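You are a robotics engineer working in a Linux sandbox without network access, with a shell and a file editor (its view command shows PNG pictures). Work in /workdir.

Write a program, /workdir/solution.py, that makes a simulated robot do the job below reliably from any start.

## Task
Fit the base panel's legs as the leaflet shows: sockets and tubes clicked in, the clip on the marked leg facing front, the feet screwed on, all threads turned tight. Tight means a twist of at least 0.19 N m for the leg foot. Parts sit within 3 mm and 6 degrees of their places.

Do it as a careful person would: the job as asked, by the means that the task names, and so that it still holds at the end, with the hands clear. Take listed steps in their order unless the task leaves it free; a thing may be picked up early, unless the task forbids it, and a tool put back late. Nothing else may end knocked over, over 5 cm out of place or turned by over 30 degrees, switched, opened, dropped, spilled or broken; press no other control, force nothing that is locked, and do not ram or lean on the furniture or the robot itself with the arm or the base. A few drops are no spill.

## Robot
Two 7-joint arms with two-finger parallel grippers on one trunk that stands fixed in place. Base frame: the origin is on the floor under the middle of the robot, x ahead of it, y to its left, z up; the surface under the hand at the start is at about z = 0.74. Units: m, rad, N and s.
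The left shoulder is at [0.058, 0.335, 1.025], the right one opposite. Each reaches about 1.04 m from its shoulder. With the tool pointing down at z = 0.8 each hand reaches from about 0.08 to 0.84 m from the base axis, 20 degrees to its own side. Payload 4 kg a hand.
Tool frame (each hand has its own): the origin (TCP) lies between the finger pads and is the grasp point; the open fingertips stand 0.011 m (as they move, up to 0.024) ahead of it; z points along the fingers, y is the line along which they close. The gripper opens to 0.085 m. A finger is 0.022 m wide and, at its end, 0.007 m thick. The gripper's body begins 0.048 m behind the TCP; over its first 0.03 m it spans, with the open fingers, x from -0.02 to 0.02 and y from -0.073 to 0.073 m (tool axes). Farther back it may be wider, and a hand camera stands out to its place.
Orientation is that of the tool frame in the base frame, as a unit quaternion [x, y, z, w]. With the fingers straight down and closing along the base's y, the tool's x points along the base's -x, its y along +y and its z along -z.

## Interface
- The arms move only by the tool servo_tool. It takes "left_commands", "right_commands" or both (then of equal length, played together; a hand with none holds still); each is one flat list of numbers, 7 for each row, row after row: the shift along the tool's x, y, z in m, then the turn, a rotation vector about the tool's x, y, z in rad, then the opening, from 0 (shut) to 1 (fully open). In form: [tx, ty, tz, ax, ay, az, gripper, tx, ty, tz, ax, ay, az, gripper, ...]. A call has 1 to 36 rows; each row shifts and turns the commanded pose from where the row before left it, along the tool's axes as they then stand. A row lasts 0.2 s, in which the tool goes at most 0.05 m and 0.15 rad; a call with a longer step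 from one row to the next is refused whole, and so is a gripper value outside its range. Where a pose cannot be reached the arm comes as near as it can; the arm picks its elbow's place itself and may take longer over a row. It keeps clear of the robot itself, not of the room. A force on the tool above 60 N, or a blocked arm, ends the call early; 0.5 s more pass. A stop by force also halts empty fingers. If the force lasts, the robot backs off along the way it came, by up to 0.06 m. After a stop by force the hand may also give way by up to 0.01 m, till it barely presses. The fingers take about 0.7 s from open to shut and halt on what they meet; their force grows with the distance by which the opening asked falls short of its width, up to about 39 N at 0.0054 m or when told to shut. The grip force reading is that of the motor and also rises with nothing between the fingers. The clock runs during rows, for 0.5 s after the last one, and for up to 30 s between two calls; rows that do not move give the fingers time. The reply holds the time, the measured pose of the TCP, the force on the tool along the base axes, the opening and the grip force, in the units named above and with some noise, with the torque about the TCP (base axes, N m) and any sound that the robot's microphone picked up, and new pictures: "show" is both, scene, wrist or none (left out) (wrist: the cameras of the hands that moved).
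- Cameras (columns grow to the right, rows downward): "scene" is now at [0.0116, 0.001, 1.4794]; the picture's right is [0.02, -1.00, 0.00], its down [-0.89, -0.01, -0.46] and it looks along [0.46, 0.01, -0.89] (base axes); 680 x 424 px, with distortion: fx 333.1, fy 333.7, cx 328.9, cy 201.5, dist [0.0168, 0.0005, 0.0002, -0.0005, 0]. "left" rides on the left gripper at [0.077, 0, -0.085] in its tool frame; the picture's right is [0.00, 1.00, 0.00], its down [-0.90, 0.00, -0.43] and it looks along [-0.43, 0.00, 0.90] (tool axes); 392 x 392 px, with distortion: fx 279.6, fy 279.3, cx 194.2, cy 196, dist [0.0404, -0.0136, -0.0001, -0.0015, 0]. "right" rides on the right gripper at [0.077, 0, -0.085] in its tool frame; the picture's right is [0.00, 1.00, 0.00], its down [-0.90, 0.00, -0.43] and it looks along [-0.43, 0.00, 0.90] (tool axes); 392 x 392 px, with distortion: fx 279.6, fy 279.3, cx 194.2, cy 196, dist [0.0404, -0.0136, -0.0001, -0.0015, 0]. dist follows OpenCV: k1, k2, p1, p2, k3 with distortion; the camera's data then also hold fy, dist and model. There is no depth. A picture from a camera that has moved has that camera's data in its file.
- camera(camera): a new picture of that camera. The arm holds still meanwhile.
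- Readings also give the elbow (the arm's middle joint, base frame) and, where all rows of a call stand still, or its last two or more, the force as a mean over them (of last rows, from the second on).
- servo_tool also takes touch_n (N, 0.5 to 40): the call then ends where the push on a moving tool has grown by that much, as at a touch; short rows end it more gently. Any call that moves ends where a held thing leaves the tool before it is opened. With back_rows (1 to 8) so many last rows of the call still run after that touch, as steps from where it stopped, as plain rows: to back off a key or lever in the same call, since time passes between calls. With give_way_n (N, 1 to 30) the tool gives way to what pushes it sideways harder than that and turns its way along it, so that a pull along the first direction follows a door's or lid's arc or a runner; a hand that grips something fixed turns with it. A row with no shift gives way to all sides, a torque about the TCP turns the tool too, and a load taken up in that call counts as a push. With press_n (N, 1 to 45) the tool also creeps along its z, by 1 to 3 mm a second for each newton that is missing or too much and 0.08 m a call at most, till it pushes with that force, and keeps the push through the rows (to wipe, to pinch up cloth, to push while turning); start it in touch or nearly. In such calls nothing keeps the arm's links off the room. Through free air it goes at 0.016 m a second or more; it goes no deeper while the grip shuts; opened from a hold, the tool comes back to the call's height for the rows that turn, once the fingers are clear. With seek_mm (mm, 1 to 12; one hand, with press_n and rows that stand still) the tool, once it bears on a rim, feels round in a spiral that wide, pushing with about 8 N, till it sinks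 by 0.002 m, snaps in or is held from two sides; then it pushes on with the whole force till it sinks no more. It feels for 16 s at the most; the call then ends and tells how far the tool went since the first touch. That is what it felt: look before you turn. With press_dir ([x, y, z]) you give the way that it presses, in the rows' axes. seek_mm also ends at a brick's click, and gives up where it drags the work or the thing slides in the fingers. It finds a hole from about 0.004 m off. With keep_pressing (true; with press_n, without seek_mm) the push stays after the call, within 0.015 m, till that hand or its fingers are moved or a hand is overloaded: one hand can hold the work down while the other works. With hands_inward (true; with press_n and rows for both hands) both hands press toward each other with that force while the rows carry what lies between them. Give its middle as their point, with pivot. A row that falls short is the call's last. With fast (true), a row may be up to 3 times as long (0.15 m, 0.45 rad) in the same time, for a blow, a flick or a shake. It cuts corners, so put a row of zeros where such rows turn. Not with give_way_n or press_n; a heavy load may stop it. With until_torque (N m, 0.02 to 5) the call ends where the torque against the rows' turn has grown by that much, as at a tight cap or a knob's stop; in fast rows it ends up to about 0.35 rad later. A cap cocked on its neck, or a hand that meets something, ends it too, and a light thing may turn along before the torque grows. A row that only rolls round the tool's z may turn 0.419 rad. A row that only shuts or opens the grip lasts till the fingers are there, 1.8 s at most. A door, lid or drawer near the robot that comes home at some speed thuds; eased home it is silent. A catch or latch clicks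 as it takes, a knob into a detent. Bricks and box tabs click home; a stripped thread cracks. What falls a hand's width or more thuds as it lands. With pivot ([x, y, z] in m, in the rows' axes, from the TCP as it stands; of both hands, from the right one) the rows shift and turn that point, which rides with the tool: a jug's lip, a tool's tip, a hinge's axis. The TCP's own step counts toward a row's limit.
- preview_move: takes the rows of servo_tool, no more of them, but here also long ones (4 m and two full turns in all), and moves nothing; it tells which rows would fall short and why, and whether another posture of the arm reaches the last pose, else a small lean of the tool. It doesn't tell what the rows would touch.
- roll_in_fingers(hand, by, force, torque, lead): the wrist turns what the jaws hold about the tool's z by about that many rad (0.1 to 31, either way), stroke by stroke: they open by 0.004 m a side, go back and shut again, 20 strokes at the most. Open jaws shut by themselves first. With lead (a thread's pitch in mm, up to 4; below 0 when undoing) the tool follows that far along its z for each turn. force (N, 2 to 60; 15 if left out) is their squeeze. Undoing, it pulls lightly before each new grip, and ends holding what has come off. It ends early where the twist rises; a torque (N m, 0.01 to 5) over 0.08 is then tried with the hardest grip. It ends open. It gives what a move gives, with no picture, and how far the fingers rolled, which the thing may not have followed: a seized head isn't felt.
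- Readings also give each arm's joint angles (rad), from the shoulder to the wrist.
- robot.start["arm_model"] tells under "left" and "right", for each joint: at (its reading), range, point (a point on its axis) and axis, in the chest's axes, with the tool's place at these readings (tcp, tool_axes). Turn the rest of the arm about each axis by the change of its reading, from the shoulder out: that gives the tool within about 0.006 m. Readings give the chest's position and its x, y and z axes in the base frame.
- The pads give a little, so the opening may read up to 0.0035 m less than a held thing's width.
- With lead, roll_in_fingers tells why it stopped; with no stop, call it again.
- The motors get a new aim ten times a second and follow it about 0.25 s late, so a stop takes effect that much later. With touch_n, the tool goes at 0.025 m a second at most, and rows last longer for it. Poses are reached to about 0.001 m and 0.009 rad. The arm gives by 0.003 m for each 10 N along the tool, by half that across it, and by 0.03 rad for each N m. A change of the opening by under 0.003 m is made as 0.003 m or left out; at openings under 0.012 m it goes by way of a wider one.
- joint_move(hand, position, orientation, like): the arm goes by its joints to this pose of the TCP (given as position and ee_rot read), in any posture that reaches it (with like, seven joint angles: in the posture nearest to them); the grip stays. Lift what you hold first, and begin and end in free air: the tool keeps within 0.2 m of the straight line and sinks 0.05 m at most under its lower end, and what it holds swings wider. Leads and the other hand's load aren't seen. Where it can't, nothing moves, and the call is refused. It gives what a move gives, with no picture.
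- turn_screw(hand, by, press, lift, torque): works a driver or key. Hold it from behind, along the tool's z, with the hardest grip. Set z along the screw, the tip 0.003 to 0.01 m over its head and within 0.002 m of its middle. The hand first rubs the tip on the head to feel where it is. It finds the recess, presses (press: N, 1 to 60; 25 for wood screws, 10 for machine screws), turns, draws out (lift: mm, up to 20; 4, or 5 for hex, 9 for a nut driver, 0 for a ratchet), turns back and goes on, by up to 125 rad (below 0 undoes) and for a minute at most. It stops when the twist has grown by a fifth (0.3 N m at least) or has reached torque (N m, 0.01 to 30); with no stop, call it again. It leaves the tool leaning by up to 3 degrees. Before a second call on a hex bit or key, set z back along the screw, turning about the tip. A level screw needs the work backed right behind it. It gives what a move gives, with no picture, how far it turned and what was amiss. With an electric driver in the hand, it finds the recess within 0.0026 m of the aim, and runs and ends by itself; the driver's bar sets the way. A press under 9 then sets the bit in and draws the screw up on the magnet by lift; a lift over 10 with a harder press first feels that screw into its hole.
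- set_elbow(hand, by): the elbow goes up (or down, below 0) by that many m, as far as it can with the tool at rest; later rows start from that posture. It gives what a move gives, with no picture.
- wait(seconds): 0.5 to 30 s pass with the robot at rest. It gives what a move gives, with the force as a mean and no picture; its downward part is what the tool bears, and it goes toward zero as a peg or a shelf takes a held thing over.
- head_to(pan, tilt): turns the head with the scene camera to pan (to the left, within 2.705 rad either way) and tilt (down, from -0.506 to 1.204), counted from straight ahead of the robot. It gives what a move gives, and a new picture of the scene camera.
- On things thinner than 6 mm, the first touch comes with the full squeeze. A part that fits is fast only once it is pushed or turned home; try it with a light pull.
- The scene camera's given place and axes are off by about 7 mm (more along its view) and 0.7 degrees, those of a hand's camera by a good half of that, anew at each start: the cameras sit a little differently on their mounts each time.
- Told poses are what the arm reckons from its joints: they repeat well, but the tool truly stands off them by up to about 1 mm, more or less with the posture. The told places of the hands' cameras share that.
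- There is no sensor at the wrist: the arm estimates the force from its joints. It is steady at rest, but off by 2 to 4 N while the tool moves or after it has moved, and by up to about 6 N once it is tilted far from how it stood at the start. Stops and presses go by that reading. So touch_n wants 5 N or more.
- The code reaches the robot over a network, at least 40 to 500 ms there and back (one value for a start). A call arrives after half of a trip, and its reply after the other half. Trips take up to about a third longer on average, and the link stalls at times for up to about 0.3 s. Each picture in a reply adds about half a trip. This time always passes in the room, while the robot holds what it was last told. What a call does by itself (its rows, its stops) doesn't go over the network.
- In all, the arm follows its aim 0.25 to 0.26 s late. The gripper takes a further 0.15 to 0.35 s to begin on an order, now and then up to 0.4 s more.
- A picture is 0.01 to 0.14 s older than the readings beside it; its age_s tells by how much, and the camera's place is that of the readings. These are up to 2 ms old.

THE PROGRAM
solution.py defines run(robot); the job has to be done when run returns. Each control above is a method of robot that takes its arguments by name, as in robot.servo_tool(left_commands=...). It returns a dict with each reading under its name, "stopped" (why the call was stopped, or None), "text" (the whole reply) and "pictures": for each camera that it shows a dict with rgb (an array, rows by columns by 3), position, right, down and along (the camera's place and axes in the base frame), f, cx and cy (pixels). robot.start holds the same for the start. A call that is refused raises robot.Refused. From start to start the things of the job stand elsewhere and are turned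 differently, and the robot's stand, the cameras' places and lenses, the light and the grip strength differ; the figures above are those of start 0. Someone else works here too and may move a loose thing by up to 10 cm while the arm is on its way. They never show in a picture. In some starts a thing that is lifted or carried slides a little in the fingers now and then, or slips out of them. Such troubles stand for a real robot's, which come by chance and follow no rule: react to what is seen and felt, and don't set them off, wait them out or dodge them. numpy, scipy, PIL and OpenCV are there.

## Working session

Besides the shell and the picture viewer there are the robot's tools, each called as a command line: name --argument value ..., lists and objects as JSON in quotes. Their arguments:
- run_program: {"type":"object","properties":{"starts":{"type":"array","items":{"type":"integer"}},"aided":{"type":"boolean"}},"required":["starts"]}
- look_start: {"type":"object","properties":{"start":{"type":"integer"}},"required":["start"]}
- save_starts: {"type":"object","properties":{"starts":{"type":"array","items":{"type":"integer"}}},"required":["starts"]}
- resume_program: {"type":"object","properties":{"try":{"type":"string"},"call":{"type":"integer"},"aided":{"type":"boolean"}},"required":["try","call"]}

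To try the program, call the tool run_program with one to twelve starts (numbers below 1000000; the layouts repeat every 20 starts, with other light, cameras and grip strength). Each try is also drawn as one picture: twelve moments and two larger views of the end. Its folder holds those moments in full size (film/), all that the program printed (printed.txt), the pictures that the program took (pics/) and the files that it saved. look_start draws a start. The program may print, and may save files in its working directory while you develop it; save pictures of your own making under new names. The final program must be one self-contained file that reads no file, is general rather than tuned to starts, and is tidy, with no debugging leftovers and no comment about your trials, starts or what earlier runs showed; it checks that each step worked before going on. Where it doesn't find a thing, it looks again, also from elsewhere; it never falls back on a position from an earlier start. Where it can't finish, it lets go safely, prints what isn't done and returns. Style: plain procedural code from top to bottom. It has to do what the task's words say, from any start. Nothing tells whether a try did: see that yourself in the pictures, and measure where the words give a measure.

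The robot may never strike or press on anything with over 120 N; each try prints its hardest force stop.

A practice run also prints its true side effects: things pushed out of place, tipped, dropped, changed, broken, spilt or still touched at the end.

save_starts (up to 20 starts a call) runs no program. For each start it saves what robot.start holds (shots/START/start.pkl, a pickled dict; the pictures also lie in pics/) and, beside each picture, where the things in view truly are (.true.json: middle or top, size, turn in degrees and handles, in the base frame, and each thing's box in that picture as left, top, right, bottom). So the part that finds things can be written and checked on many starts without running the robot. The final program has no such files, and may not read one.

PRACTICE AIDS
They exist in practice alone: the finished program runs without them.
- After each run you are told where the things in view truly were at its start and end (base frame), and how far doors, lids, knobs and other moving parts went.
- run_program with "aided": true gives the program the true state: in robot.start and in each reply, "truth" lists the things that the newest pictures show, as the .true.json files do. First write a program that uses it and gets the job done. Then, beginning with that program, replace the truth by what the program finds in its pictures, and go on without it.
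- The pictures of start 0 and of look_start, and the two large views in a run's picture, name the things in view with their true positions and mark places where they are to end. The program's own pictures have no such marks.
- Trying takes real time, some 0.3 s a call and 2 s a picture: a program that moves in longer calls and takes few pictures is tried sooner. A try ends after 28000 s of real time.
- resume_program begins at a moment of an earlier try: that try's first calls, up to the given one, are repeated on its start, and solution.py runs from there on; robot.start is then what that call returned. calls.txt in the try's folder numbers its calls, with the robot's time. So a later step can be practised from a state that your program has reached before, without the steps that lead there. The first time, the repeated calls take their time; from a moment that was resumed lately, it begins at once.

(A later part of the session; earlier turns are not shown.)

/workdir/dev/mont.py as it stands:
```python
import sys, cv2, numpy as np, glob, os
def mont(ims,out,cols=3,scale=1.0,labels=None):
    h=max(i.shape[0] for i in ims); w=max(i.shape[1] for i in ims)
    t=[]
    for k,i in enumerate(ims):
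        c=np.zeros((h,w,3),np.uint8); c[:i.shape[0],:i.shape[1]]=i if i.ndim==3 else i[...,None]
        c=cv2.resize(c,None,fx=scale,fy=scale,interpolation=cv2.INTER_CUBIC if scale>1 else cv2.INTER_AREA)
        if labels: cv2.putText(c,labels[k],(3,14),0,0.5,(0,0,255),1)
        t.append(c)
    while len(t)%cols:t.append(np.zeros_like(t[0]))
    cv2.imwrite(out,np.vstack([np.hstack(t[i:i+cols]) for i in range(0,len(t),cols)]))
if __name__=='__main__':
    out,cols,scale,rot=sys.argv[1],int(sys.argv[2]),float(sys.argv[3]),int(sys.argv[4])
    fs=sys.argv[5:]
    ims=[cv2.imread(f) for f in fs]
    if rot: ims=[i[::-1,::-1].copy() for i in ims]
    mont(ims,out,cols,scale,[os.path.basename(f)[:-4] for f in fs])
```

```bash
cd /workdir && cat src/e_find.py && cat dev/t_exam.py && cat dev/env.py
```

```text
# ---------------------------------------------------------------- boards, leaflet and carton

def box_solid(box):
    return block(*np.outer(box["half"], (-1, 1)))


def panel_box():
    return dict(pose=state["panel"] @ shift(z=-PANEL_THICKNESS / 2), half=np.r_[PANEL_HALF, PANEL_THICKNESS / 2])


def find_leaflet(view):
    """The leaflet's front face as a thick slab, or None."""
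    def rim(margin):
        side = [[0, y * (0.21 + margin), z] for y in (-1, 1) for z in np.linspace(0.02, 0.2, 7)]
        return np.array(side + [[0, y, -margin] for y in np.linspace(-0.19, 0.19, 13)])

    lean = shift(x=LEAFLET_FACE[0, 0]) @ pitch(np.arctan2(-LEAFLET_FACE[0, 0], LEAFLET_FACE[2, 2]))
    pale = view["pale"] * ~silhouette(view, [box_solid(panel_box())], panel_box()["pose"], 2)
    places = block(np.arange(0.5, 1.0, 0.012), np.arange(-0.45, 0.45, 0.012), (state["table"],))
    best = (0.35, None)
    for angle in np.radians(np.arange(-40, 41, 4)):
        inner, outer = (sample(pale, project(view, places[:, None] + apply(spin(angle) @ lean, rim(margin))))
                        for margin in (-0.01, 0.015))
        score = (inner - outer).mean(axis=1)
        if score.max() > best[0]:
            best = (score.max(), shift(*places[score.argmax()]) @ spin(angle))
    if best[1] is None:
        return None
    pose = fit_pose([view], [("white", [LEAFLET_FACE])], best[1], [0.01, 0.01, 0, 0, 0, 0.05], (6, 4, 2))[0]
    return dict(pose=pose @ lean @ shift(0.06, 0, 0.141), half=np.array([0.06, 0.21, 0.141]))


def find_table(view):
    """The wooden top that the panel lies on, as a box, and the cartons that stand on it."""
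    cell = 0.005
    top = top_view(clear_of_furniture(view), state["table"], cell, ("red", "green", "blue"))
    places = unproject(top, np.dstack(np.indices(top["size"])[::-1]), state["table"])
    warm = (top["blue"] < 0.78 * top["red"]) & (top["red"] > 0.35) & ~top["hidden"]

    def patches(mask, size):
        thick = cv2.morphologyEx(mask.astype(np.uint8), cv2.MORPH_OPEN, np.ones((size, size)))
        count, labels = cv2.connectedComponents(thick)
        return [places[labels == label] for label in range(1, count)]

    def bounds(low, high):
        return dict(pose=shift(*(low + high) / 2), half=(high - low) / 2)

    wood = np.vstack([patch for patch in patches(warm & (top["green"] > 0.81 * top["red"]) & (top["red"] > 0.6), 4)
                      if norm(patch - state["panel"][:3, 3], axis=1).min() < 0.25])
    table = bounds(wood.min(axis=0) - 0.1 * UP, wood.max(axis=0))
    on_table = (np.abs(places - table["pose"][:3, 3]) < table["half"] - 0.02)[..., :2].all(axis=-1)
    cardboard = warm & (top["green"] < 0.79 * top["red"]) & on_table & (places[..., 0] > 0.65)
    cartons = [bounds(patch.min(axis=0) - (0.005, 0.03, 0), patch.max(axis=0) + (0.1, 0.03, 0.2))
               for patch in patches(cardboard, 6) if len(patch) * cell ** 2 > 0.003]
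    return table, cartons


def find_boards(view):
    """The square boards that the sockets and feet come on, each known by its four holes or the parts in them."""
    cell, height = 0.002, state["table"] + 0.025
    top = top_view(masked(clear_of_furniture(view), parts_mask(view, known_parts(), 2)), height, cell, ("red",))
    hollow = (top["red"] < 0.68 * cv2.medianBlur(np.uint8(np.clip(top["red"], 0, 2) * 100), 25) / 100) & ~top["hidden"]
    hollows = [(middle, area * cell ** 2) for middle, area in blobs(hollow)]
    holes = [unproject(top, middle, height) for middle, area in hollows if 1.2e-4 < area < 7e-4]
    small = [unproject(top, middle, height - 0.013) for middle, area in hollows if 2e-5 < area <= 1.2e-4]
    upright = {kind: [middle_of(part) for part in loose_parts(kind) if tilt(part["pose"]) < 0.1] for kind in COUNT}
    sockets = upright["socket"] + [(a + b) / 2 for a, b in itertools.combinations(small, 2)
                                   if abs(norm(b - a) - 2 * PEG_X) < 0.005]
    spots = np.array(sockets + upright["foot"] + holes).reshape(-1, 3) * (1, 1, 0)
    options, boards = [], []
    for a, b in itertools.permutations(spots, 2):
        if abs(norm(b - a) - BOARD_PITCH) < 0.007 and covers(state["top"], a) and not covers(panel_box(), a):
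            pose = shift(*(a + b) / 2) @ spin(np.arctan2(b[1] - a[1], b[0] - a[0])) @ shift(y=BOARD_PITCH / 2)
            gaps = norm(apply(pose, BOARD_HOLES)[:, None] - spots, axis=-1).min(axis=1)
            options.append((ramp(gaps, 0.015, 0).sum(), pose))
    for score, pose in sorted(options, key=lambda option: -option[0]):
        if score > 2.2 and all(norm((pose - board["pose"])[:2, 3]) > 2 * BOARD_HALF - 0.01 for board in boards):
            board = dict(pose=pose, half=np.array([BOARD_HALF, BOARD_HALF, 0.0125]))
            if sum(covers(board, spot) for spot in sockets) > 1:
                board["half"][2] = 0.006
            boards.append(dict(board, pose=shift(z=state["table"] + board["half"][2]) @ pose))
    return boards + [old for old in state["boards"] if not any(covers(board, old["pose"][:3, 3]) for board in boards)]


def covers(box, point):
    return (np.abs(apply(inv(box["pose"]), [point])[0, :2]) < box["half"][:2]).all()


# ---------------------------------------------------------------- loose parts

CELL = 0.003
# How far a part may shift and turn in a fit, if it rests on a level top and if it may lean on something.
RESTING = (0.005, 0.005, 0.001, 0.005, 0.005, 0.15)
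LEANING = (0.01, 0.01, 0.01, 0.3, 0.3, 0.3)


def middle_of(part):
    return apply(part["pose"], [MIDDLE[part["kind"]]])[0]


def spacing(part, other):
    return norm(middle_of(part) - middle_of(other))


def loose_parts(kind):
    return [part for part in state["loose"] if part["kind"] == kind]


def seat(kind, leg):
    """Where this kind of part sits on this leg when it is home."""
    return state["panel"] @ shift(*LEGS[leg] + SEAT_HEIGHT[kind] * UP)


def fitted_parts():
    return [dict(kind=kind, leg=leg, pose=seat(kind, leg) @ offset) for (kind, leg), offset in state["fitted"].items()]


def known_parts():
    return state["loose"] + fitted_parts()


def parts_mask(view, parts, margin):
    mask = np.zeros(view["size"], bool)
    for part in parts:
        mask |= silhouette(view, SOLIDS[part["kind"]], part["pose"])
    return widen(mask, margin)


def supports(point):
    """The heights on which a part at this place may rest; a board's holes go nearly down to the table."""
    if covers(panel_box(), point):
        return [state["panel"][2, 3]]
    tops = [state["table"] + 2 * board["half"][2] for board in state["boards"] if covers(board, point)]
    return [state["table"] + 0.0025 * bool(tops)] + tops


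def settle(kind, rot, point, support):
    """A part turned like this, with its middle over the point and its lowest corner on the support."""
    pose = frame(rot, point - rot @ MIDDLE[kind])
    return shift(z=support - apply(pose, np.vstack(SOLIDS[kind]))[:, 2].min()) @ pose


def clear_of_furniture(view):
    for box in state["furniture"]:
        view = masked(view, silhouette(view, [box_solid(box)], box["pose"]))
    return view


def dark_patches(top):
    """The pixels in the middles of the dark patches of a top view that are thick enough to be a part."""
    depth = cv2.distanceTransform(((top["dark"] > 0.5) & ~top["hidden"]).astype(np.uint8), cv2.DIST_L2, 5) * CELL
    depth[widen(depth > 0.045, round(0.045 / CELL))] = 0
    patches = []
    while depth.max() > 0.011:
        patches.append(cv2.minMaxLoc(depth)[3])
        cv2.circle(depth, patches[-1], round(0.03 / CELL), 0, -1)
    return patches


def black_guesses(top, pixel, kinds):
    """The resting parts whose silhouettes best match the dark patch at this pixel of a top view."""
    half, slack = 28, 12
    patch = dict(top, size=(2 * half + 1,) * 2, lens=top["lens"].copy())
    patch["lens"][:2, 2] -= np.array(pixel) - half
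    seed = unproject(top, pixel, state["table"] + 0.025)
    rests, masks = [], []
    for kind, (level, support) in itertools.product(kinds, enumerate(supports(seed))):
        for roll, lean, headings, odds in RESTS[kind]:
            for rot in Rotation.from_euler("xyz", [(roll, lean, h) for h in headings], degrees=True).as_matrix():
                height = middle_of(dict(kind=kind, pose=settle(kind, rot, seed, support)))[2]
                pose = settle(kind, rot, unproject(top, pixel, height), support)
                inside = silhouette(patch, SOLIDS[kind], pose)
                rests.append((kind, (roll, lean, level), pose, height, odds - 0.1 * level))
                masks.append([inside / inside.sum(), (widen(inside, 2) & ~inside) / (widen(inside, 2) & ~inside).sum()])
    masks = np.array(masks, np.float32).reshape(2 * len(rests), -1)
    total, seen = (sliding_window_view(np.pad(image, half + slack)[pixel[1]:, pixel[0]:], patch["size"])
                   [:2 * slack + 1, :2 * slack + 1].reshape(-1, masks.shape[1]).astype(np.float32) @ masks.T
                   for image in (top["dark"] * ~top["hidden"], ~top["hidden"]))
    means = (total + 0.4 * (1 - seen) ** 2) / (seen + (1 - seen) ** 2)
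    scores = (means[:, 0::2] - means[:, 1::2]) * [rest[-1] for rest in rests]
    guesses = {}
    for number in np.argsort(-scores.max(axis=0)):
        kind, rest, pose, height, odds = rests[number]
        if scores[:, number].max() > max(0.4, scores.max() - 0.25) and len(guesses) < 5:
            offset = np.array(np.unravel_index(scores[:, number].argmax(), (2 * slack + 1,) * 2))[::-1] - slack
            moved = shift(*unproject(top, pixel + offset, height) - unproject(top, pixel, height)) @ pose
            guesses.setdefault((kind, rest), dict(kind=kind, pose=moved, odds=odds))
    return list(guesses.values())


def clip_guesses(view, each=3):
    """Places where a bright ring with a neck and a plate shows; so many each for the table, panel and boards."""
    cell, guesses = 0.0015, []
    for box in [None, panel_box()] + state["boards"]:
        support = box["pose"][2, 3] + box["half"][2] if box else state["table"]
        top = top_view(masked(view, parts_mask(view, known_parts(), 0)), support + 0.019, cell, ("white",))
        image = np.where(top["hidden"], 0.6, np.maximum(top["white"], 0.5)).astype(np.float32)
        on_box = silhouette(top, [box_solid(box or panel_box())], (box or panel_box())["pose"])
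        where = (~top["hidden"] & (on_box if box else ~on_box)).astype(np.uint8)
        patch = dict(name=None, size=(65, 65), told=frame(np.diag([1.0, -1.0, -1.0]), (0, 0, 10)),
                     lens=np.array([[10 / cell, 0, 32], [0, 10 / cell, 32], [0, 0, 1]]))
        options = []
        for turned in spin(np.radians(np.arange(0, 360, 15))):
            whole, bore = (silhouette(patch, solids, turned) for _, solids in faces_of("clip"))
            bright, near = whole & ~bore, widen(whole, 4)
            kernel = bright / bright.sum() - (near & ~bright) / (near & ~bright).sum()
            _, score, _, best = cv2.minMaxLoc(cv2.filter2D(image, -1, kernel.astype(np.float32)), where)
            options.append((score, shift(*unproject(top, np.array(best), support + 0.019) - 0.019 * UP) @ turned))
        options.sort(key=lambda option: -option[0])
        guesses += [dict(kind="clip", pose=pose, odds=1) for score, pose in options[:each] if score > 0.06]
    return guesses


def black_starts(kind, views, point):
    """Poses of every attitude about the middle of the black thing that these views show near the point."""
    across = np.arange(-0.06, 0.061, 0.005)
    grid = block(point[0] + across, point[1] + across, state["table"] + across + 0.065)
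    pixels = [project(view, grid) for view in views]
    seen = np.array([~is_hidden(view, where) for view, where in zip(views, pixels)])
    dark = np.array([sample(view["dark"], where) > 0.5 for view, where in zip(views, pixels)])
    bulk = grid[(dark | ~seen).all(axis=0) & (seen.sum(axis=0) >= max(len(views) - 1, 2))]
    rots = Rotation.create_group("I").as_matrix() @ turn((0.2, 0.3, 0))
    return frame(rots, np.median(bulk, axis=0) - rots @ MIDDLE[kind]) if len(bulk) > 100 else []


def clip_starts(views, point):
    """Level and leaning poses about the clips that these views suggest near the point."""
    guesses = [guess for view in views for guess in clip_guesses(view, 1) if norm(middle_of(guess) - point) < 0.05]
    steps = [np.zeros(6)] + [np.r_[0, 0, 0.01, lean] for lean in disc(0.4, 0)[::8]]
    return [nudge(guess["pose"], step, middle_of(guess)) for guess in guesses for step in steps]


def turned_over(part):
    """The pose of a tube or clip that lies in the same place the other way round."""
    return part["pose"] @ shift(z={"tube": 0.1, "clip": 0.018}[part["kind"]]) @ pitch(np.pi)


def leaning_guesses(kind, views, point):
    """Parts that fit what these views show near the point, however they lie."""
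    starts = clip_starts(views, point) if kind == "clip" else black_starts(kind, views, point)
    fits = [fit_pose(views, faces_of(kind), start, LEANING, (24, 16, 10, 6), centre=MIDDLE[kind]) for start in starts]
    guesses = [dict(kind=kind, pose=pose, odds=1) for pose, _, _ in sorted(fits, key=lambda fit: -fit[2])[:10]]
    return guesses + [dict(guess, pose=turned_over(guess)) for guess in guesses if kind == "clip"]


def sees(view, part):
    points = apply(part["pose"], np.vstack(SOLIDS[part["kind"]]))
    nearest = apply(inv(camera_pose(view)), points)[:, 2].min()
    return nearest > 0.05 and is_hidden(view, project(view, points)).mean() < 0.4


def refit(part, views, others, spread=RESTING):
    """The part with its pose fitted to those views that see it, and how well it fits there; None if none does."""
    kind = part["kind"]
    views = [masked(view, parts_mask(view, others, 1)) for view in views if sees(view, part)]
    views = [view for view in views if sees(view, part)] or views
    if not views:
        return None
    pose, share, count = fit_pose(views, faces_of(kind, part["pose"]), part["pose"], spread, (8, 5, 3, 2, 1.5),
                                  centre=MIDDLE[kind])
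    if kind != "clip":
        glare = 0.8 if kind == "foot" else 0.5  # flat black faces shine grey against the light
        inside = np.concatenate([(view["dark"] + glare * view["pale"])[~widen(~silhouette(view, SOLIDS[kind], pose), 2)
                                                                        & ~view["hidden"]] for view in views])
        share *= ramp(inside.sum() / max(len(inside), 1), 0.45, 0.85)
    known = part.get("known", False) or part.get("views", 0) > 1
    return dict(part, pose=pose, merit=share * ramp(count, 5, 25), views=len(views), known=known)


def open_legs(kind):
    legs = [state["marked"]] if kind == "clip" else range(len(LEGS))
    return [leg for leg in legs if (kind, leg) not in state["fitted"]]


def unfitted(kind):
    return len(open_legs(kind))


def adopt(guesses, views):
    """Adds the guess that fits the views best to the loose parts, if it fits well and its place is free."""
    guesses = [guess for guess in (refit(guess, views, known_parts()) for guess in guesses)
               if guess is not None and guess["merit"] > 0.5 and covers(state["top"], middle_of(guess))
               and all(norm((middle_of(guess) - middle_of(part))[:2]) > 0.028 for part in known_parts())]
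    if guesses:
        state["loose"].append(max(guesses, key=lambda guess: guess["merit"] * guess["odds"] + 0.15 * guess["known"]))


def update_parts(views):
    """Brings the list of loose parts up to date: parts that these views contradict leave it, new ones join it."""
    views = [clear_of_furniture(view) for view in views]
    for part in state["loose"]:
        part.update(refit(part, views, [other for other in known_parts() if other is not part]) or {"views": 0})
    doubtful = [part for part in state["loose"] if part["views"] and part["merit"] < 0.8]
    state["loose"] = [part for part in state["loose"] if not (part["views"] and part["merit"] < 0.8)]
    kinds = [kind for kind in COUNT if kind != "clip" and unfitted(kind)]
    for view in views:
        top = top_view(view, state["table"] + 0.025, CELL, ("dark",))
        for pixel in dark_patches(masked(top, parts_mask(top, known_parts(), 1))):
            taken = parts_mask(top, known_parts(), 1)
            if kinds and not taken[pixel[::-1]] and covers(state["top"], unproject(top, pixel, state["table"] + 0.025)):
                near = [part for part in doubtful if parts_mask(top, [part], 0)[pixel[::-1]]]
                adopt(near + black_guesses(masked(top, taken), pixel, kinds), views)
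        if unfitted("clip") and not any(part["merit"] > 0.7 for part in loose_parts("clip")):
            adopt([part for part in doubtful if part["kind"] == "clip"] + clip_guesses(view), views)
    for part in doubtful:
        adopt([part], views)
    ranked = sorted(state["loose"], key=lambda part: -part["merit"] * part["odds"] - 0.1 * min(part["views"], 2))
    state["loose"] = [part for kind in COUNT for part in [p for p in ranked if p["kind"] == kind][:unfitted(kind)]]


from env import *
# replays each examine() of a run on its logged views
_REF = {'socket': (0, 0, 0.009), 'tube': (0, 0, 0.05), 'clip': (0, -0.0098, 0.011), 'foot': (0, 0, 0.024)}
import re
for run in sorted(glob.glob('/workdir/runs/'+sys.argv[1])):
    L=load(run.split('/')[-1]); lines=[l for l in open(run+'/trace.txt') if ' examine ' in l and '!!' not in l]
    done=set()
    for l in lines:
        m=re.match(r'\s*(\d+)\s+[\d.]+ examine (\w+) \[([^\]]*)\]',l); n=int(m[1]); kind=m[2]; point=np.array(m[3].split(),float)
        if kind not in sys.argv[2]: continue
        E=[e for e in L if e['n']<=n][-4:]; E=[e for e in E if 'examine' in e['stack']]
        V=[view_of(e) for e in E]
        T=min([t for e in E for t in e['truth'] if t['name'].endswith(kind)],key=lambda t:norm(t['centre']-point))
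        use_hand=lambda h:None; looks_at=lambda x:V; t0=time.time()
        A=adopt; G=[]
        def adopt(g,v):
            G[:]=[refit(x,v,known_parts()) for x in g]; A(g,v)
        examine(kind,point); adopt=A
        near=[p for p in state['loose'] if norm(middle_of(p)-point)<0.06]
        up=[max([g['merit'] for g in G if g and (g['pose'][2,2]>0)==u],default=0) for u in (True,False)]
        print(run[-7:],n,kind,len(V),'true tilt',T['tilt'],[(p['kind'],round(float(p['merit']),2),round(np.degrees(tilt(p['pose']))),((apply(p['pose'],[_REF[p['kind']]])[0]-T['centre'])*1e3).round(1).tolist()) for p in near],'up/down',np.round(up,2),f'{time.time()-t0:.1f}s')
import sys,glob,pickle,time,os
sys.path.insert(0,'/workdir/dev')
from mont import mont
exec(''.join(open(f).read() for f in sorted(glob.glob('/workdir/src/[a-y]_*.py'))),globals())
np.set_printoptions(precision=4, suppress=True, linewidth=170)
def tool_of(r,h): return frame(Rotation.from_quat(r[h+'_ee_rot']).as_matrix(), r[h+'_position'])
def reset(): state.clear(); state.update(mounts={},casts={},table=0.74,fitted={},held=None,marked=None,failed=[],hand=None,pending=None)
def load010(s):
    L=pickle.load(open(f'/workdir/runs/010_start{s}/log.pkl','rb')); reset(); V=[]
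    for e in L:
        c=e['cam']; v=make_view(c,e['pic'],*(() if c=='scene' else (tool_of(e['reading'],c),e['reading'][c+'_grip_width'])))
        v['tag']=e['tag']; v['truth']=e['truth']; V.append(v)
    return V
def show(view,items=(),scale=2,crop=None,hidden=True):
    im=np.clip(np.dstack([view['blue'],view['green'],view['red']])*190,0,255).astype(np.uint8)
    if hidden: im[view['hidden']&~(cv2.erode(view['hidden'].astype(np.uint8),np.ones((3,3)))>0)]=(255,0,0)
    im=cv2.resize(im,None,fx=scale,fy=scale,interpolation=cv2.INTER_CUBIC)
    for faces,pose in items:
        rel=inv(camera_pose(view))@pose
        for layer,solids in faces:
            p,n=outline(view,solids,rel)
            if not len(p): continue
            uv=pinhole(view,apply(rel,p)); g,c=find_edges(view,layer,uv,n,2)
            for q,gg,cc in zip(uv,g,c): cv2.circle(im,tuple(int(k) for k in np.round(((q+.5)*scale-.5)*8)),6,(0,255,0) if cc>.3 and abs(gg)<0.6 else (0,0,255),-1,cv2.LINE_AA,3)
    if crop is not None:
        c,h=crop; im=cv2.getRectSubPix(im,(int(2*h*scale),)*2,tuple(float(k) for k in np.clip(c,0,np.array(view['size'][::-1])-1)*scale))
    return im
def calib(V):
    g=guess_panel(V[0]); state['panel']=fit_pose(V[:1],panel_faces(),g,[.02,.02,0,0,0,.1])[0]
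    return calibrate([v for v in V if v['tag'] in('scene','cal')])
def true_parts(T):
    out=[]
    for t in T:
        k=t['name'].split()[-1]; c=np.array(t['centre']); y=np.radians(t['yaw']); ti=np.radians(t['tilt'])
        if k not in SOLIDS: continue
        if k=='tube': p=shift(*c)@spin(y)@pitch(-ti)@shift(z=-0.05)
        elif k=='foot': p=shift(*c)@spin(y)@pitch(-ti)@shift(z=-0.024)
        elif k=='socket': p=shift(*c)@spin(y)@shift(z=-0.009)
        else: p=shift(*c)@spin(y)@shift(0,0.0102,-0.011)
        out.append(dict(kind=k,pose=p,tilt=t['tilt']))
    return out
def visible(v,pose,m=30):
    uv=project(v,pose[None,:3,3])[0]; return (uv>m).all() and (uv<np.array(v['size'][::-1])-m).all() and not is_hidden(v,uv[None])[0] and (inv(camera_pose(v))@pose)[2,3]>0.05
import json
def world_from_truth(s):
    th={}
    for c in ('scene','left','right'):
        for t in json.load(open(f'/workdir/shots/{s}/pics/000_{c}.true.json'))['things']: th[(t['name'],tuple(t['centre']))]=t
    T=list(th.values()); reset(); P=[t for t in T if 'panel' in t['name']][0]
    state.update(chest=np.array([0,0,1.025]),fitted={},panel=shift(*P['centre'])@shift(z=.009)@spin(np.radians(P['yaw'])),loose=true_parts(T),top=dict(pose=shift(.6,0,.7),half=np.array([.42,.62,.04])))
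    state['boards']=[dict(pose=shift(*t['centre'])@spin(np.radians(t['yaw'])),half=np.array(t['size'])/2) for t in T if 'board' in t['name']]
    lf=[t for t in T if t['name']=='leaflet']; c,y=(lf[0]['centre'],lf[0]['yaw']) if lf else ([P['centre'][0]+(0.33 if abs(abs(P['yaw'])-90)>30 else 0.29),P['centre'][1]],-90)
    lean = shift(x=LEAFLET_FACE[0, 0]) @ pitch(np.arctan2(-LEAFLET_FACE[0, 0], LEAFLET_FACE[2, 2]))
    state['furniture']=[dict(pose=shift(c[0],c[1],.74)@spin(np.radians(y+90))@lean@shift(0.06,0,0.141),half=np.array([0.06, 0.21, 0.141]))]
    for p in state['loose']: p.update(merit=1,odds=1,views=2)

def load(run):
    """log entries of a run, each with a function view() that rebuilds its view in the logged state"""
    D=pickle.load(open(f'/workdir/runs/{run}/log.pkl','rb'))
    fs=sorted(f for f in glob.glob(f'/workdir/runs/{run}/pics/*.png') if not os.path.basename(f).startswith('000')); fs.sort(key=lambda f:int(os.path.basename(f).split('_')[0]))
    J=[json.load(open(f[:-4]+'.json')) for f in fs]; k=0
    for e in D['log']:
        while not (fs[k].endswith(e['cam']+'.png') and norm(np.array(J[k]['position'])-e['pic']['position'])<2e-4): k+=1
        e['file']=fs[k]; k+=1
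    return D['log']
import copy
def view_of(e,restore=True):
    if restore: state.clear(); state.update(copy.deepcopy(e['state']))
    c=e['cam']; pic=dict(e['pic'],rgb=cv2.imread(e['file'])[...,::-1])
    return make_view(c,pic,*(() if c=='scene' else (tool_of(e['reading'],c),e['reading'][c+'_grip_width'])))
```

```bash
cd /workdir && cat src/i_look.py
```

```text
# ---------------------------------------------------------------- looking

SEARCH_PLACES = [(0.3, 0.5), (0.58, 0.5), (0.62, 0.3), (0.3, 0.3), (0.3, 0.08), (0.52, 0.08)]


def look():
    hand = state["hand"]
    return make_view(hand, call("camera", camera=hand)["pictures"][hand], tool_pose(), float(reading("grip_width")))


def look_over_table():
    park()
    return make_view("scene", call("camera", camera="scene")["pictures"]["scene"])


def look_at(target, bearings, dip=25, distance=0.22):
    """A view of the target along one of these bearings, about that many degrees off the vertical."""
    options = block(np.atleast_1d(bearings), np.radians((0, -20, 20, -45, 45)), np.radians((0, -10, 10)))
    options = np.vstack([np.c_[options, np.full(len(options), extra)] for extra in (0, 0.05)])
    bearing, swerve, nod, extra = options.T
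    tools = (shift(*target) @ spin(bearing + swerve) @ pitch(np.arctan2(-SIGHT[0], SIGHT[2]) - np.radians(dip) - nod)
             @ frame(DOWN, (0, 0, 0)) @ frame(pos=-LENS - np.outer(distance + extra, SIGHT)))
    sight = [(*LENS + SIGHT * along, 0.002) for along in np.arange(0.04, distance - 0.075, 0.02)]
    costs = 2 * np.abs(swerve) + 3 * np.abs(nod) + 8 * extra + 0.15 * apart(state["aim"], tools)[1]
    go(easiest(tools, costs, np.vstack([balls_now(), sight])))
    return look()


def looks_at(viewpoints):
    """The views from those of these viewpoints that the hand can get to."""
    views = []
    for viewpoint in viewpoints:
        with suppress(Setback):
            views.append(look_at(*viewpoint))
    return views


def sweep(places):
    side = SIDE[state["hand"]]
    return looks_at(((x, y, state["table"] + 0.02), np.radians(70) * side, 15, 0.36) for x, y in places)


def find_panel(scene):
    """Finds the panel in a picture of the scene camera; a panel that has not moved keeps its finer pose."""
    guess = guess_panel(scene)
    if state["panel"] is not None:
        options = [state["panel"]] + ([] if guess is None else [guess])
        options = [fit_panel([scene], option, 0.01, (10, 6, 3, 2, 1.5)) for option in options]
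        pose = max(options, key=lambda option: option[1])[0]
        if np.dot((1, 0.15), apart(pose, state["panel"])) > 0.003:
            state["panel"] = pose
    elif guess is not None:
        state["panel"] = fit_pose([scene], panel_faces(), guess, [0.02, 0.02, 0, 0, 0, 0.1])[0]


def map_table(scene, views=()):
    leaflet = find_leaflet(scene)
    state["furniture"] = [leaflet] if leaflet else []
    state["top"], cartons = find_table(scene)
    state["furniture"] += cartons
    update_parts([scene, *views])
    state["boards"] = find_boards(scene)


def first_survey():
    """Finds the panel and the parts, and with the panel as a gauge, how the three cameras sit on their mounts."""
    for pan, nod in ((0, 1.05), (0, 0.85), (0.4, 1.0), (-0.4, 1.0)):
        call("head_to", pan=pan, tilt=nod)
        scene = look_over_table()
        find_panel(scene)
        if state["panel"] is not None:
            break
    else:
        raise Setback("the panel is not in sight")
    map_table(scene)
    middle, gauges, views = state["panel"][:3, 3], [scene], []
    sides = [np.sign(middle_of(part)[1]) for part in loose_parts("socket")]
    for hand in sorted(SIDE, key=lambda hand: sides.count(SIDE[hand])):
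        use_hand(hand)
        side = SIDE[hand]
        views += sweep((x, middle[1] + 0.35 * side) for x in (0.33, 0.55))
        corner = min(apply(state["panel"], LEGS), key=lambda leg: norm(leg[:2] - (0.36, 0.12 * side)))
        close_ups = [(corner, np.radians(bearing) * side, dip) for bearing, dip in ((190, 25), (100, 35), (10, 25))]
        gauges += looks_at([(middle, np.radians(90) * side, 10, 0.4)] + close_ups)
    share = calibrate([masked(view, parts_mask(view, state["loose"], 8)) for view in gauges])
    state["marked"] = marked_leg(gauges[::-1])
    if share < 0.4 or state["marked"] is None or len(state["mounts"]) < 3:
        state.update(mounts={}, marked=None, loose=[])
        raise Setback("the pictures of the panel don't agree")
    map_table(scene, views + gauges[1:])


def examine(kind, point):
    """Looks at a place from all sides and finds out how a part of this kind lies there."""
    use_hand("left" if point[1] > 0 else "right")
    views = looks_at((point, np.radians(bearing) * SIDE[state["hand"]], 30, 0.25) for bearing in (-60, 30, 120, 210))
    update_parts(views)
    near = [part for part in state["loose"]
            if norm(middle_of(part) - point) < 0.05 and (part["kind"] == kind or part["merit"] < 0.8)]
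    if len(views) > 1:
        state["loose"] = [part for part in state["loose"] if not any(part is other for other in near)]
        views = [masked(clear_of_furniture(view), parts_mask(view, known_parts(), 1)) for view in views]
        guesses = [refit(guess, views, [], LEANING) for guess in near + leaning_guesses(kind, views, point)]
        adopt([dict(guess, examined=True) for guess in guesses if guess is not None], views)


def doubtful_places(scene, kind, thorough):
    """Where new parts of this kind lie and, if one is missing, where something dark is not accounted for."""
    places = [middle_of(part) for part in loose_parts(kind) if thorough or not part.get("known")]
    if len(loose_parts(kind)) < unfitted(kind) and kind != "clip":
        top = top_view(clear_of_furniture(scene), state["table"] + 0.025, CELL, ("dark",))
        sure = [part for part in known_parts() if part.get("merit", 1) > 0.8 or part["kind"] == kind]
        places += [unproject(top, pixel, state["table"] + 0.025)
                   for pixel in dark_patches(masked(top, parts_mask(top, sure, 1)))]
    return [place for place in places if covers(state["top"], place)]


def survey(kind, thorough):
    """Looks the table over again; if asked, or if a part of this kind is missing, from the hands too."""
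    scene = look_over_table()
    find_panel(scene)
    for leg in open_legs(kind) if kind != "socket" and not state["held"] else []:
        offset = standing(scene, kind, leg)
        if offset is not None and state["pending"] is None:
            state["fitted"][kind, leg], state["pending"] = offset, (kind, leg)
    map_table(scene)
    if state["held"] or state["pending"]:
        return
    for place in doubtful_places(scene, kind, thorough):
        examine(kind, place)
    for hand, side in SIDE.items():
        if thorough or len(loose_parts(kind)) < unfitted(kind):
            use_hand(hand)
            update_parts([scene, *sweep((x, y * side) for x, y in SEARCH_PLACES)])


def fit_panel(views, pose, spread, reaches):
    """Fits the panel's place on the table to its marks and the parts on it.

    Also returns how many points of their outlines fit, and how many are in sight.
    """
    def moved(steps):
        return nudge(pose, np.r_[steps[:2], 0, 0, 0, steps[2]], pose[:3, 3])

    def seen(steps, view):
        return inv(camera_pose(view)) @ moved(steps)

    parts = [dict(part, pose=pose @ inv(state["panel"]) @ part["pose"]) for part in fitted_parts()]
    legs = black_solids(parts, pose)
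    sightings = []
    for view in views:
        view = masked(view, parts_mask(view, state["loose"] + held_parts(view), 4))
        sightings += [(masked(view, parts_mask(view, parts, 4)), panel_faces(), partial(seen, view=view)),
                      (view, [("black", legs)], partial(seen, view=view))]
    steps, share, count = fit_outlines(sightings, (spread, spread, 6 * spread), reaches)
    in_sight = sum(len(outline(view, solids, place(steps))[0])
                   for view, faces, place in sightings for _, solids in faces)
    return moved(steps), count * ramp(share, 0.2, 0.5), in_sight


def black_solids(parts, pose):
    """The solids of the black parts that show above the panel, in the frame of this pose."""
    return [apply(inv(pose) @ part["pose"], solid) for part in parts if part["kind"] != "clip"
            for solid in SOLIDS[part["kind"]] if solid[:, 2].min() >= 0]


def track_panel(view):
    """Follows the panel, which lies loose and shifts a little as it is worked on."""
    near = fit_panel([view], state["panel"], 0.002, (4, 3, 2, 1.5))
    far = fit_panel([view], state["panel"], 0.01, (24, 16, 10, 6, 3, 2, 1.5))
    pose, count, in_sight = far if far[1] > 1.1 * near[1] else near
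    if near[2] > 30 and count < 0.5 * in_sight:
        raise Setback("the panel is not where it was")
    if count > 30:
        state["panel"] = pose


def standing(view, kind, leg):
    """The offset from its seat in which this kind of part stands on this leg, or None if the view shows none."""
    home, offset = seat(kind, leg), state["fitted"].get((kind, leg), shift(z=ENTRY_HEIGHT[kind]))
    bare = (kind, "socket") if kind == "clip" else (kind,)
    others = [part for part in known_parts() if part.get("leg") != leg or part["kind"] not in bare]
    spread = (0.0004, 0.0004, 0.005, 0.005, 0.005, 0.1 if kind == "clip" else 0.01)
    part = refit(dict(kind=kind, pose=home @ offset), [view], others, spread)
    if part is None or part["merit"] < 0.55:
        return None
    offset = inv(home) @ part["pose"]
    return shift(z=offset[2, 3]) @ spin(heading(offset) * (kind == "clip"))


def see_seat(view, kind, leg):
    """The seat of this kind of part on this leg, measured on what is there to take it."""
    track_panel(view)
    others = [part for part in known_parts() if part.get("leg") != leg or part["kind"] == "clip"]
    view, home = masked(view, parts_mask(view, others + held_parts(view), 4)), seat(kind, leg)
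    solids = black_solids([part for part in fitted_parts() if part["leg"] == leg], home)
    solids = solids or [disc(0.005, 0, x) for x in (-PEG_X, PEG_X)]
    return fit_pose([view], [("black", solids)], home, (0.001, 0.001, 0, 0, 0, 0), (3, 2, 1.5))[0]


def held_parts(view):
    held = state["held"]
    return [dict(kind=held["kind"], pose=view["tool"] @ held["grip"])] if held and view["tool"] is not None else []


def see_grip(view):
    """Measures how the held part sits in the fingers; it may have slid or turned."""
    held, tool = state["held"], view["tool"]
    kind = held["kind"]
    view = masked(view, parts_mask(view, [part for part in known_parts() if part["kind"] != "clip"], 2))
    pads = np.array([0.0, 0.0, 0.008])
    spread = np.array([0.001, 0.0003, 0.001, 0.005, 0.015, 0.005 if kind == "clip" else 0.05])

    def fit(slip, looseness, reaches):
        start = tool @ nudge(held["grip"], slip, pads)
        return fit_pose([view], faces_of(kind, start), start, spread * (looseness, 1, looseness, 1, looseness, 1),
                        reaches, tool[:3, :3], apply(inv(start) @ tool, [pads])[0])

    slips = np.diag([0.006, 0, 0.008, 0, 0.15, 0.1 * (kind == "socket")])
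    slips = np.unique(np.vstack([slips, -slips]), axis=0)
    still = fit(np.zeros(6), 1, (6, 4, 3, 2, 1.5))
    slid = max((fit(slip, 5, (10, 8, 6, 4, 3, 2, 1.5)) for slip in slips), key=lambda found: found[2])
    pose, _, count = slid if slid[2] > 1.2 * still[2] else still
    if count > 15:
        held["grip"] = inv(tool) @ pose


def way_round(view, part):
    """1 if the view shows the tube's open end where its pose has it, -1 if it is the other way round, else 0."""
    eye = camera_pose(view)[:3, 3]
    end = 0.1 * (apply(inv(part["pose"]), [eye])[0, 2] > 0.05)
    sight = eye - apply(part["pose"], [(0, 0, end)])[0]
    in_front = [other for other in known_parts()
                if norm(middle_of(other) - eye) < norm(sight) + 0.02 and spacing(other, part) > 0.02]
    view = masked(view, parts_mask(view, in_front, 1))
    rings = lathe((0.003, end), (0.007, end)), disc(0.0137, end)
    bore, rim = (project(view, apply(part["pose"], points)) for points in rings)
    bore, rim = (-sample(view["black"], pixels[~is_hidden(view, pixels)]) for pixels in (bore, rim))
    if np.sign(end - 0.05) * unit(sight) @ part["pose"][:3, 2] < 0.3 or len(bore) < 60 or len(rim) < 20:
        return 0
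    return 1 if (np.percentile(bore, 25) < 0.55 * np.percentile(rim, 30)) == (end > 0) else -1


def locate(part, views):
    """The loose part as these views show it, if it still stands about where it stood."""
    update_parts(views)
    found = min(loose_parts(part["kind"]), key=lambda other: spacing(other, part), default=None)
    if found is not None and spacing(found, part) < 0.04:
        others = [other for other in known_parts() if other is not found]
        spread = (0.003, 0.003, 0.002, 0.04, 0.04, 0.1) if len(views) > 1 else RESTING
        found.update(refit(found, views, others, spread) or {})
        check = refit(found, views[-1:], others, (0.0005, 0.0005, 0.0005, 0.005, 0.005, 0.005))
        if check is not None and check["merit"] > 0.5:
            if part["kind"] == "tube" and sum(way_round(view, found) for view in views) < 0:
                found["pose"] = turned_over(found)
            return found
    raise Setback(f"the {part['kind']} is not where it was")


def see_pegs(view, place):
    """Sets the held socket's pegs, and those of its neighbours, along the holes that it has left in its board."""
    def darkness(pose):
        holes = project(view, apply(pose, np.vstack([disc(0.002, 0, x) for x in (-PEG_X, PEG_X)])))
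        return np.median(sample(view["black"], holes))

    if darkness(place @ spin(np.pi / 2)) > darkness(place) + 0.1:
        place, state["held"]["grip"] = place @ spin(np.pi / 2), state["held"]["grip"] @ spin(np.pi / 2)
    for part in loose_parts("socket"):
        if tilt(part["pose"]) < 0.1 and abs(wrap(heading(part["pose"]) - heading(place), np.pi)) > np.pi / 4:
            part["pose"] = part["pose"] @ spin(np.pi / 2)
```

```bash
cd /workdir && cat src/j_act.py
```

```text
# ---------------------------------------------------------------- taking and putting down

def shut_on(held):
    set_grip(0)
    if abs(reading("grip_width") - held["width"]) > 0.004:
        set_grip(held["width"] + held["spare"])
        raise Setback(f"the fingers have missed the {held['kind']}")
    state["held"] = held


def close_on(kind, grasp):
    """Comes down on a part from above its grasp pose and shuts the fingers on it."""
    if np.dot((1, 0.05), apart(shift(z=APPROACH) @ grasp["tool"], state["aim"])) > 0.015:
        go(shift(z=APPROACH) @ grasp["tool"])
    set_grip(grasp["width"] + grasp["spare"])
    slide(shift(z=0.045) @ grasp["tool"])
    slide(shift(z=0.03) @ grasp["tool"])
    if slide(grasp["tool"], 0.005, touch_n=8) and apart(grasp["tool"], tool_pose())[0] > 0.004:
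        raise Setback(f"the fingers have met something on their way to the {kind}")
    shut_on(dict(grasp, kind=kind))
    state["held"]["grip"] = inv(tool_pose()) @ grasp["tool"] @ grasp["grip"]


def let_go():
    width, state["held"] = state["held"]["width"], None
    set_grip(width + SPARE_OPENING)


def take(part, legs, grasp):
    """Looks at a part from the side and from above, lifts it and sees how it sits in the fingers."""
    def regrasp(near):
        found = choose_grasp(part, legs, [state["hand"]], near)
        if found is None:
            raise Setback(f"the {kind} can't be gripped where it is")
        return found

    kind = part["kind"]
    use_hand(grasp["hand"])
    if kind == "tube" and np.sin(tilt(part["pose"])) > 0.7:
        axis = np.arctan2(part["pose"][1, 2], part["pose"][0, 2])
        views = looks_at([(middle_of(part), (axis, axis + np.pi), 45, 0.24)])
    else:
        views = looks_at([(middle_of(part), lean_and_twist(grasp["tool"])[1] + np.radians((-80, 80)), 30)])
    views = views or [look_at(middle_of(part), np.radians(np.arange(0, 360, 45)))]
    part = locate(part, views)
    if kind == "tube" and not way_round(views[0], part):
        views += looks_at([(middle_of(part), lean_and_twist(state["aim"])[1] + np.pi, 45, 0.24)])
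        part = locate(part, views)
    grasp = regrasp(None)
    go(shift(z=APPROACH) @ grasp["tool"])
    views.append(look())
    part = locate(part, views)
    grasp = regrasp(grasp["tool"])
    close_on(kind, grasp)
    state["loose"] = [other for other in state["loose"] if other is not part]
    lift(0.1 if kind == "socket" else APPROACH, 0.015)
    view = look()
    see_grip(view)
    if kind == "socket" and tilt(part["pose"]) < 0.1:
        see_pegs(view, part["pose"])


def put_down():
    """Lays the held part on a free spot, as upright and as handy for the next grasp as may be."""
    held, others = state["held"], known_parts()
    poses, costs = restings(held["kind"], held, free_spots(state["hand"], others), others)
    if not np.isfinite(costs.min()):
        raise Setback(f"there is no place to put the {held['kind']} down")
    tool = poses[costs.argmin()] @ inv(held["grip"])
    go(shift(z=0.04) @ tool)
    slide(shift(z=0.012) @ tool)
    slide(shift(z=-0.004) @ tool, 0.003, touch_n=6)
    state["loose"].append(dict(kind=held["kind"], pose=poses[costs.argmin()], merit=1, odds=1, views=0))
    let_go()
    lift(APPROACH)


def lay_aside(part):
    """Lifts a part that has just been seen and puts it down elsewhere."""
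    grasp = choose_grasp(part, [], list(SIDE))
    if grasp is None:
        raise Setback(f"the {part['kind']} can't be laid aside")
    use_hand(grasp["hand"])
    close_on(part["kind"], grasp)
    lift(APPROACH, 0.015)
    see_grip(look())
    put_down()


# ---------------------------------------------------------------- setting parts on their legs

# How far above its seat a part may seem to stand when it has found its way in.
ENTERED = {"socket": 0.006, "tube": 0.012, "clip": 0.05, "foot": 0.019}


def height_over(home):
    return (tool_pose() @ state["held"]["grip"])[2, 3] - home[2, 3]


def press(force, rows, **options):
    """Pushes the held part straight down with this force."""
    play([state["aim"]] * rows, press_n=force, press_dir=(state["aim"][:3, :3].T @ -UP).tolist(), **options)


def hover(leg, twist):
    """Brings the held part above and beside its leg, to where the hand's camera sees past it."""
    kind = state["held"]["kind"]
    mouth = shift(z=MOUTH_HEIGHT[kind]) @ seat(kind, leg)
    tool = mouth @ spin(twist) @ inv(state["held"]["grip"])
    ahead = unit(tool[:3, 0] * (1, 1, 0))
    offsets = block((-0.05, -0.03, 0, 0.04), (0, -0.05, 0.05), (0.03, 0.05, 0.08, 0.12))
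    tools = frame(pos=offsets @ [ahead, np.cross(UP, ahead), UP]) @ tool
    marks = np.vstack([apply(mouth, disc(0.022, 0)), apply(seat("socket", leg), disc(0.035, 0))])[::3]
    go(easiest(tools, 8 * norm(offsets, axis=1) - 4 * share_in_sight(tools, marks, balls_now()), balls_now()))


def is_in(home):
    return state["clicked"] or height_over(home) < ENTERED[state["held"]["kind"]]


def lower(home, tool):
    """Lowers the held part onto its seat from just over the mouth, with a light push if it catches on the rim."""
    kind = state["held"]["kind"]
    lowest = shift(z=CLIP_DROP if kind == "clip" else -0.003) @ tool
    slide(shift(z=MOUTH_HEIGHT[kind] + 0.005) @ tool)
    slide(lowest, 0.003, touch_n=7)
    if not is_in(home):
        press(12, 6)
    if kind == "clip" and CLIP_DROP + 0.003 < height_over(home) < MOUTH_HEIGHT[kind] - 0.004:
        slide(shift(z=lowest[2, 3] - state["aim"][2, 3]) @ state["aim"], 0.003, touch_n=12)


def set_in(leg, twist, feel_round):
    """Sets the held part on its leg, turned by the twist. Returns whether it has found its way in.

    A part that catches is aimed anew if it has slid in the fingers or the panel has moved.
    """
    held, tried = state["held"], None
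    kind, mouth = held["kind"], MOUTH_HEIGHT[held["kind"]]
    for _ in range(3):
        hover(leg, twist)
        view = look()
        see_grip(view)
        home = see_seat(view, kind, leg)
        tool = home @ spin(twist) @ inv(held["grip"])
        if tried is not None and np.dot((1, 0.03), apart(tried, tool)) < 0.002:
            break
        go(shift(z=mouth + 0.016) @ tool)
        state["clicked"], tried = False, tool
        lower(home, tool)
        if feel_round and not is_in(home):
            press(12, 6, seek_mm=3)
        if is_in(home):
            return True
        lift(mouth + HOVER - height_over(home), 0.01)
    return False


def bring_to_leg(legs):
    """Sets the held part on the handiest of these legs, or puts it down if it can't go to any as it is held."""
    held = state["held"]
    kind = held["kind"]
    for attempt in range(5):
        if kind == "socket" and attempt:
            held["grip"] = held["grip"] @ spin(np.pi / 2)  # its hidden pegs may stand the other way
        cost, leg, twist = min((cost + 0.5 * (leg != held["leg"]), leg, twist)
                               for leg in legs for twist, cost in zip(*fittings(kind, leg, held)))
        if held["leg"] is None or not np.isfinite(cost):
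            put_down()
            return
        held["leg"] = leg
        if set_in(leg, twist, feel_round=attempt > 1):
            state["fitted"][kind, leg], state["pending"] = shift(z=ENTRY_HEIGHT[kind]), (kind, leg)
            return
    raise Setback(f"the {kind} does not go in")


def see_standing(view, kind, leg):
    """The offset from its seat in which the part stands on this leg. One that is gone counts as loose again."""
    offset = standing(view, kind, leg)
    if offset is None:
        inward = heading(state["panel"]) + np.arctan2(-LEGS[leg][1], -LEGS[leg][0])  # with the panel behind the part
        view = look_at(apply(seat(kind, leg), [MIDDLE[kind]])[0], inward + np.radians((-25, 25)), 35)
        offset = standing(view, kind, leg)
    if offset is None:
        del state["fitted"][kind, leg]
        state["pending"] = None
        raise Setback(f"the {kind} is not on its leg")
    return offset


def grip_standing(kind, leg):
    """Takes hold of the part that stands on this leg; of any but the clip with the fingers straight down."""
    part = dict(kind=kind, pose=seat(kind, leg) @ state["fitted"][kind, leg])
    others = [other for other in known_parts() if (other["kind"], other.get("leg")) != (kind, leg)]
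    options = [grasp for grasp in grasps(part, SIDE, others)
               if kind == "clip" or (grasp["fits"] and slant(grasp["tool"]) < 0.02)]
    if not options:
        raise Setback(f"the {kind} can't be gripped on its leg")
    grasp = min(options, key=lambda grasp: grasp["cost"] + (grasp["hand"] != state["hand"])
                + 0.05 * apart(state["aim"], grasp["tool"])[1])
    use_hand(grasp["hand"])
    go(shift(z=APPROACH) @ grasp["tool"])
    view = look()
    home = see_seat(view, kind, leg)
    offset = see_standing(view, kind, leg)
    if kind == "clip" or abs(offset - state["fitted"][kind, leg])[2, 3] > 0.003:
        state["fitted"][kind, leg] = offset
    if kind == "tube" and way_round(view, dict(part, pose=home @ offset)) < 0:
        del state["fitted"][kind, leg]
        state["pending"] = None
        lay_aside(dict(part, pose=turned_over(part)))
        raise Setback("the tube stood upside down in its socket")
    close_on(kind, dict(grasp, tool=home @ state["fitted"][kind, leg] @ inv(grasp["grip"])))


# ---------------------------------------------------------------- making parts fast

TIGHT = 0.5  # N m; 0.19 are asked for, and the reading may be off by 0.3
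SLOW_TURN = 2.6  # the last part of the thread, in rad, is turned slowly


def click_home():
    """Presses the held part down, harder and harder, till it is heard to click."""
    for force in (30, 45):
        if not state["clicked"]:
            press(force, 10)
    if not state["clicked"]:
        slide(shift(z=-0.003) @ state["aim"], 0.001)
    press(3, 10)
    if not state["clicked"]:
        raise Setback(f"the {state['held']['kind']} has not clicked in")


def wrist_roll():
    return SIDE[state["hand"]] * reading("joint angles")[6]


def roll_room(direction, limit):
    """How far the hand can roll about the leg till its wrist is at this limit or the furniture is in the way."""
    angles = np.arange(0, 1.08 * (limit - direction * wrist_roll()), 0.05)
    blocked = clearance(hand_balls(FULL_OPENING), state["aim"] @ spin(direction * angles), state["furniture"]) < 0.008
    return max(angles[~np.maximum.accumulate(blocked)], default=0.0)


def roll_tool(angle, step, **options):
    """Rolls the tool clockwise, following the thread if it holds the foot. Returns why it stopped early, or None."""
    angles = np.linspace(0, angle, int(abs(angle) / step) + 2)[1:]
    lead = np.outer(angles * THREAD_LEAD * bool(state["held"]), UP)
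    return play(state["aim"] @ spin(angles) @ frame(pos=lead), **options)


def feels_tight(idle):
    """Turns on in tiny steps and tells whether the twist climbs, or stays, well over its idle reading."""
    twists = [0.0] * 3
    for _ in range(7):
        play([state["aim"] @ spin(0.012)])
        twists.append(reading("moment")[2] - idle)
        if twists[-1] > TIGHT + 0.2 or min(twists[-4:]) > TIGHT:
            return True
    return False


def screw_home(leg):
    """Turns the held foot in, stroke by stroke and slowly at the end, till it is tight."""
    held, idle = state["held"], [reading("moment")[2]]
    to_go = state["fitted"]["foot", leg][2, 3] / THREAD_LEAD
    for _ in range(60):
        fast = to_go > SLOW_TURN + 0.1
        limit = 2.3 if fast else 1.7
        if roll_room(1, limit) < (1.0 if fast else 0.3):
            let_go()
            roll_tool(-roll_room(-1, limit), 0.4)
            shut_on(held)
        angle, before = min(roll_room(1, limit), to_go - SLOW_TURN if fast else 0.5), wrist_roll()
        if fast:
            stopped = roll_tool(angle, 0.14, until_torque=0.9)
        else:
            stopped = roll_tool(angle, 0.015, until_torque=0.45, press_n=8)
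        to_go -= wrist_roll() - before if stopped else angle
        state["fitted"]["foot", leg] = shift(z=max(to_go, 0) * THREAD_LEAD)
        if (stopped or reading("moment")[2] - np.median(idle) > TIGHT) and feels_tight(np.median(idle)):
            if to_go < 2 * np.pi:
                return
            roll_tool(before - wrist_roll() - 0.3, 0.1)
            raise Setback("the foot has jammed in its thread")
        idle.append(reading("moment")[2])
    raise Setback("the foot has not come tight")


def make_fast(kind, leg):
    """Brings the part that stands on this leg home, lets go of it and looks at the result."""
    askew = {"clip": np.inf, "foot": 0.05}.get(kind, 0.25)
    if state["held"] and slant(state["aim"]) > askew and not state["clicked"]:
        let_go()
        lift(APPROACH)
    if not state["held"]:
        grip_standing(kind, leg)
    if kind == "foot":
        screw_home(leg)
    elif kind == "clip":
        grip = state["held"]["grip"]
        slide(state["aim"] @ grip @ inv(state["fitted"][kind, leg]) @ inv(grip), 0.002, touch_n=7)
    else:
        click_home()
    state["fitted"][kind, leg] = np.eye(4)
    state.update(pending=(kind, leg) if kind == "clip" else None, clicked=False)
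    let_go()
    lift(APPROACH + 0.02)
    view = look()
    track_panel(view)
    offset = see_standing(view, kind, leg) if kind == "clip" else standing(view, kind, leg)
    if kind in ("clip", "foot") and offset is not None and (offset[2, 3] > 0.004 or abs(heading(offset)) > 0.05):
        state["fitted"][kind, leg], state["pending"] = offset, (kind, leg)
        raise Setback(f"the {kind} is not home")
    state["pending"] = None


def check_clip():
    """Looks whether the clip, which sits loosely on its leg, still faces the front after the work on the feet."""
    leg = state["marked"]
    plate = apply(seat("clip", leg), [(0, -0.03, 0.02)])[0]
    use_hand("left" if plate[1] > 0 else "right")
    for bearings in ((90, 0, 180), (0, 180)):
        view = look_at(plate, heading(state["panel"]) + np.radians(bearings), 35)
        track_panel(view)
        offset = standing(view, "clip", leg)
        if offset is not None:
            if abs(heading(offset)) > 0.07:
                state["fitted"]["clip", leg], state["pending"] = offset, ("clip", leg)
            return
```

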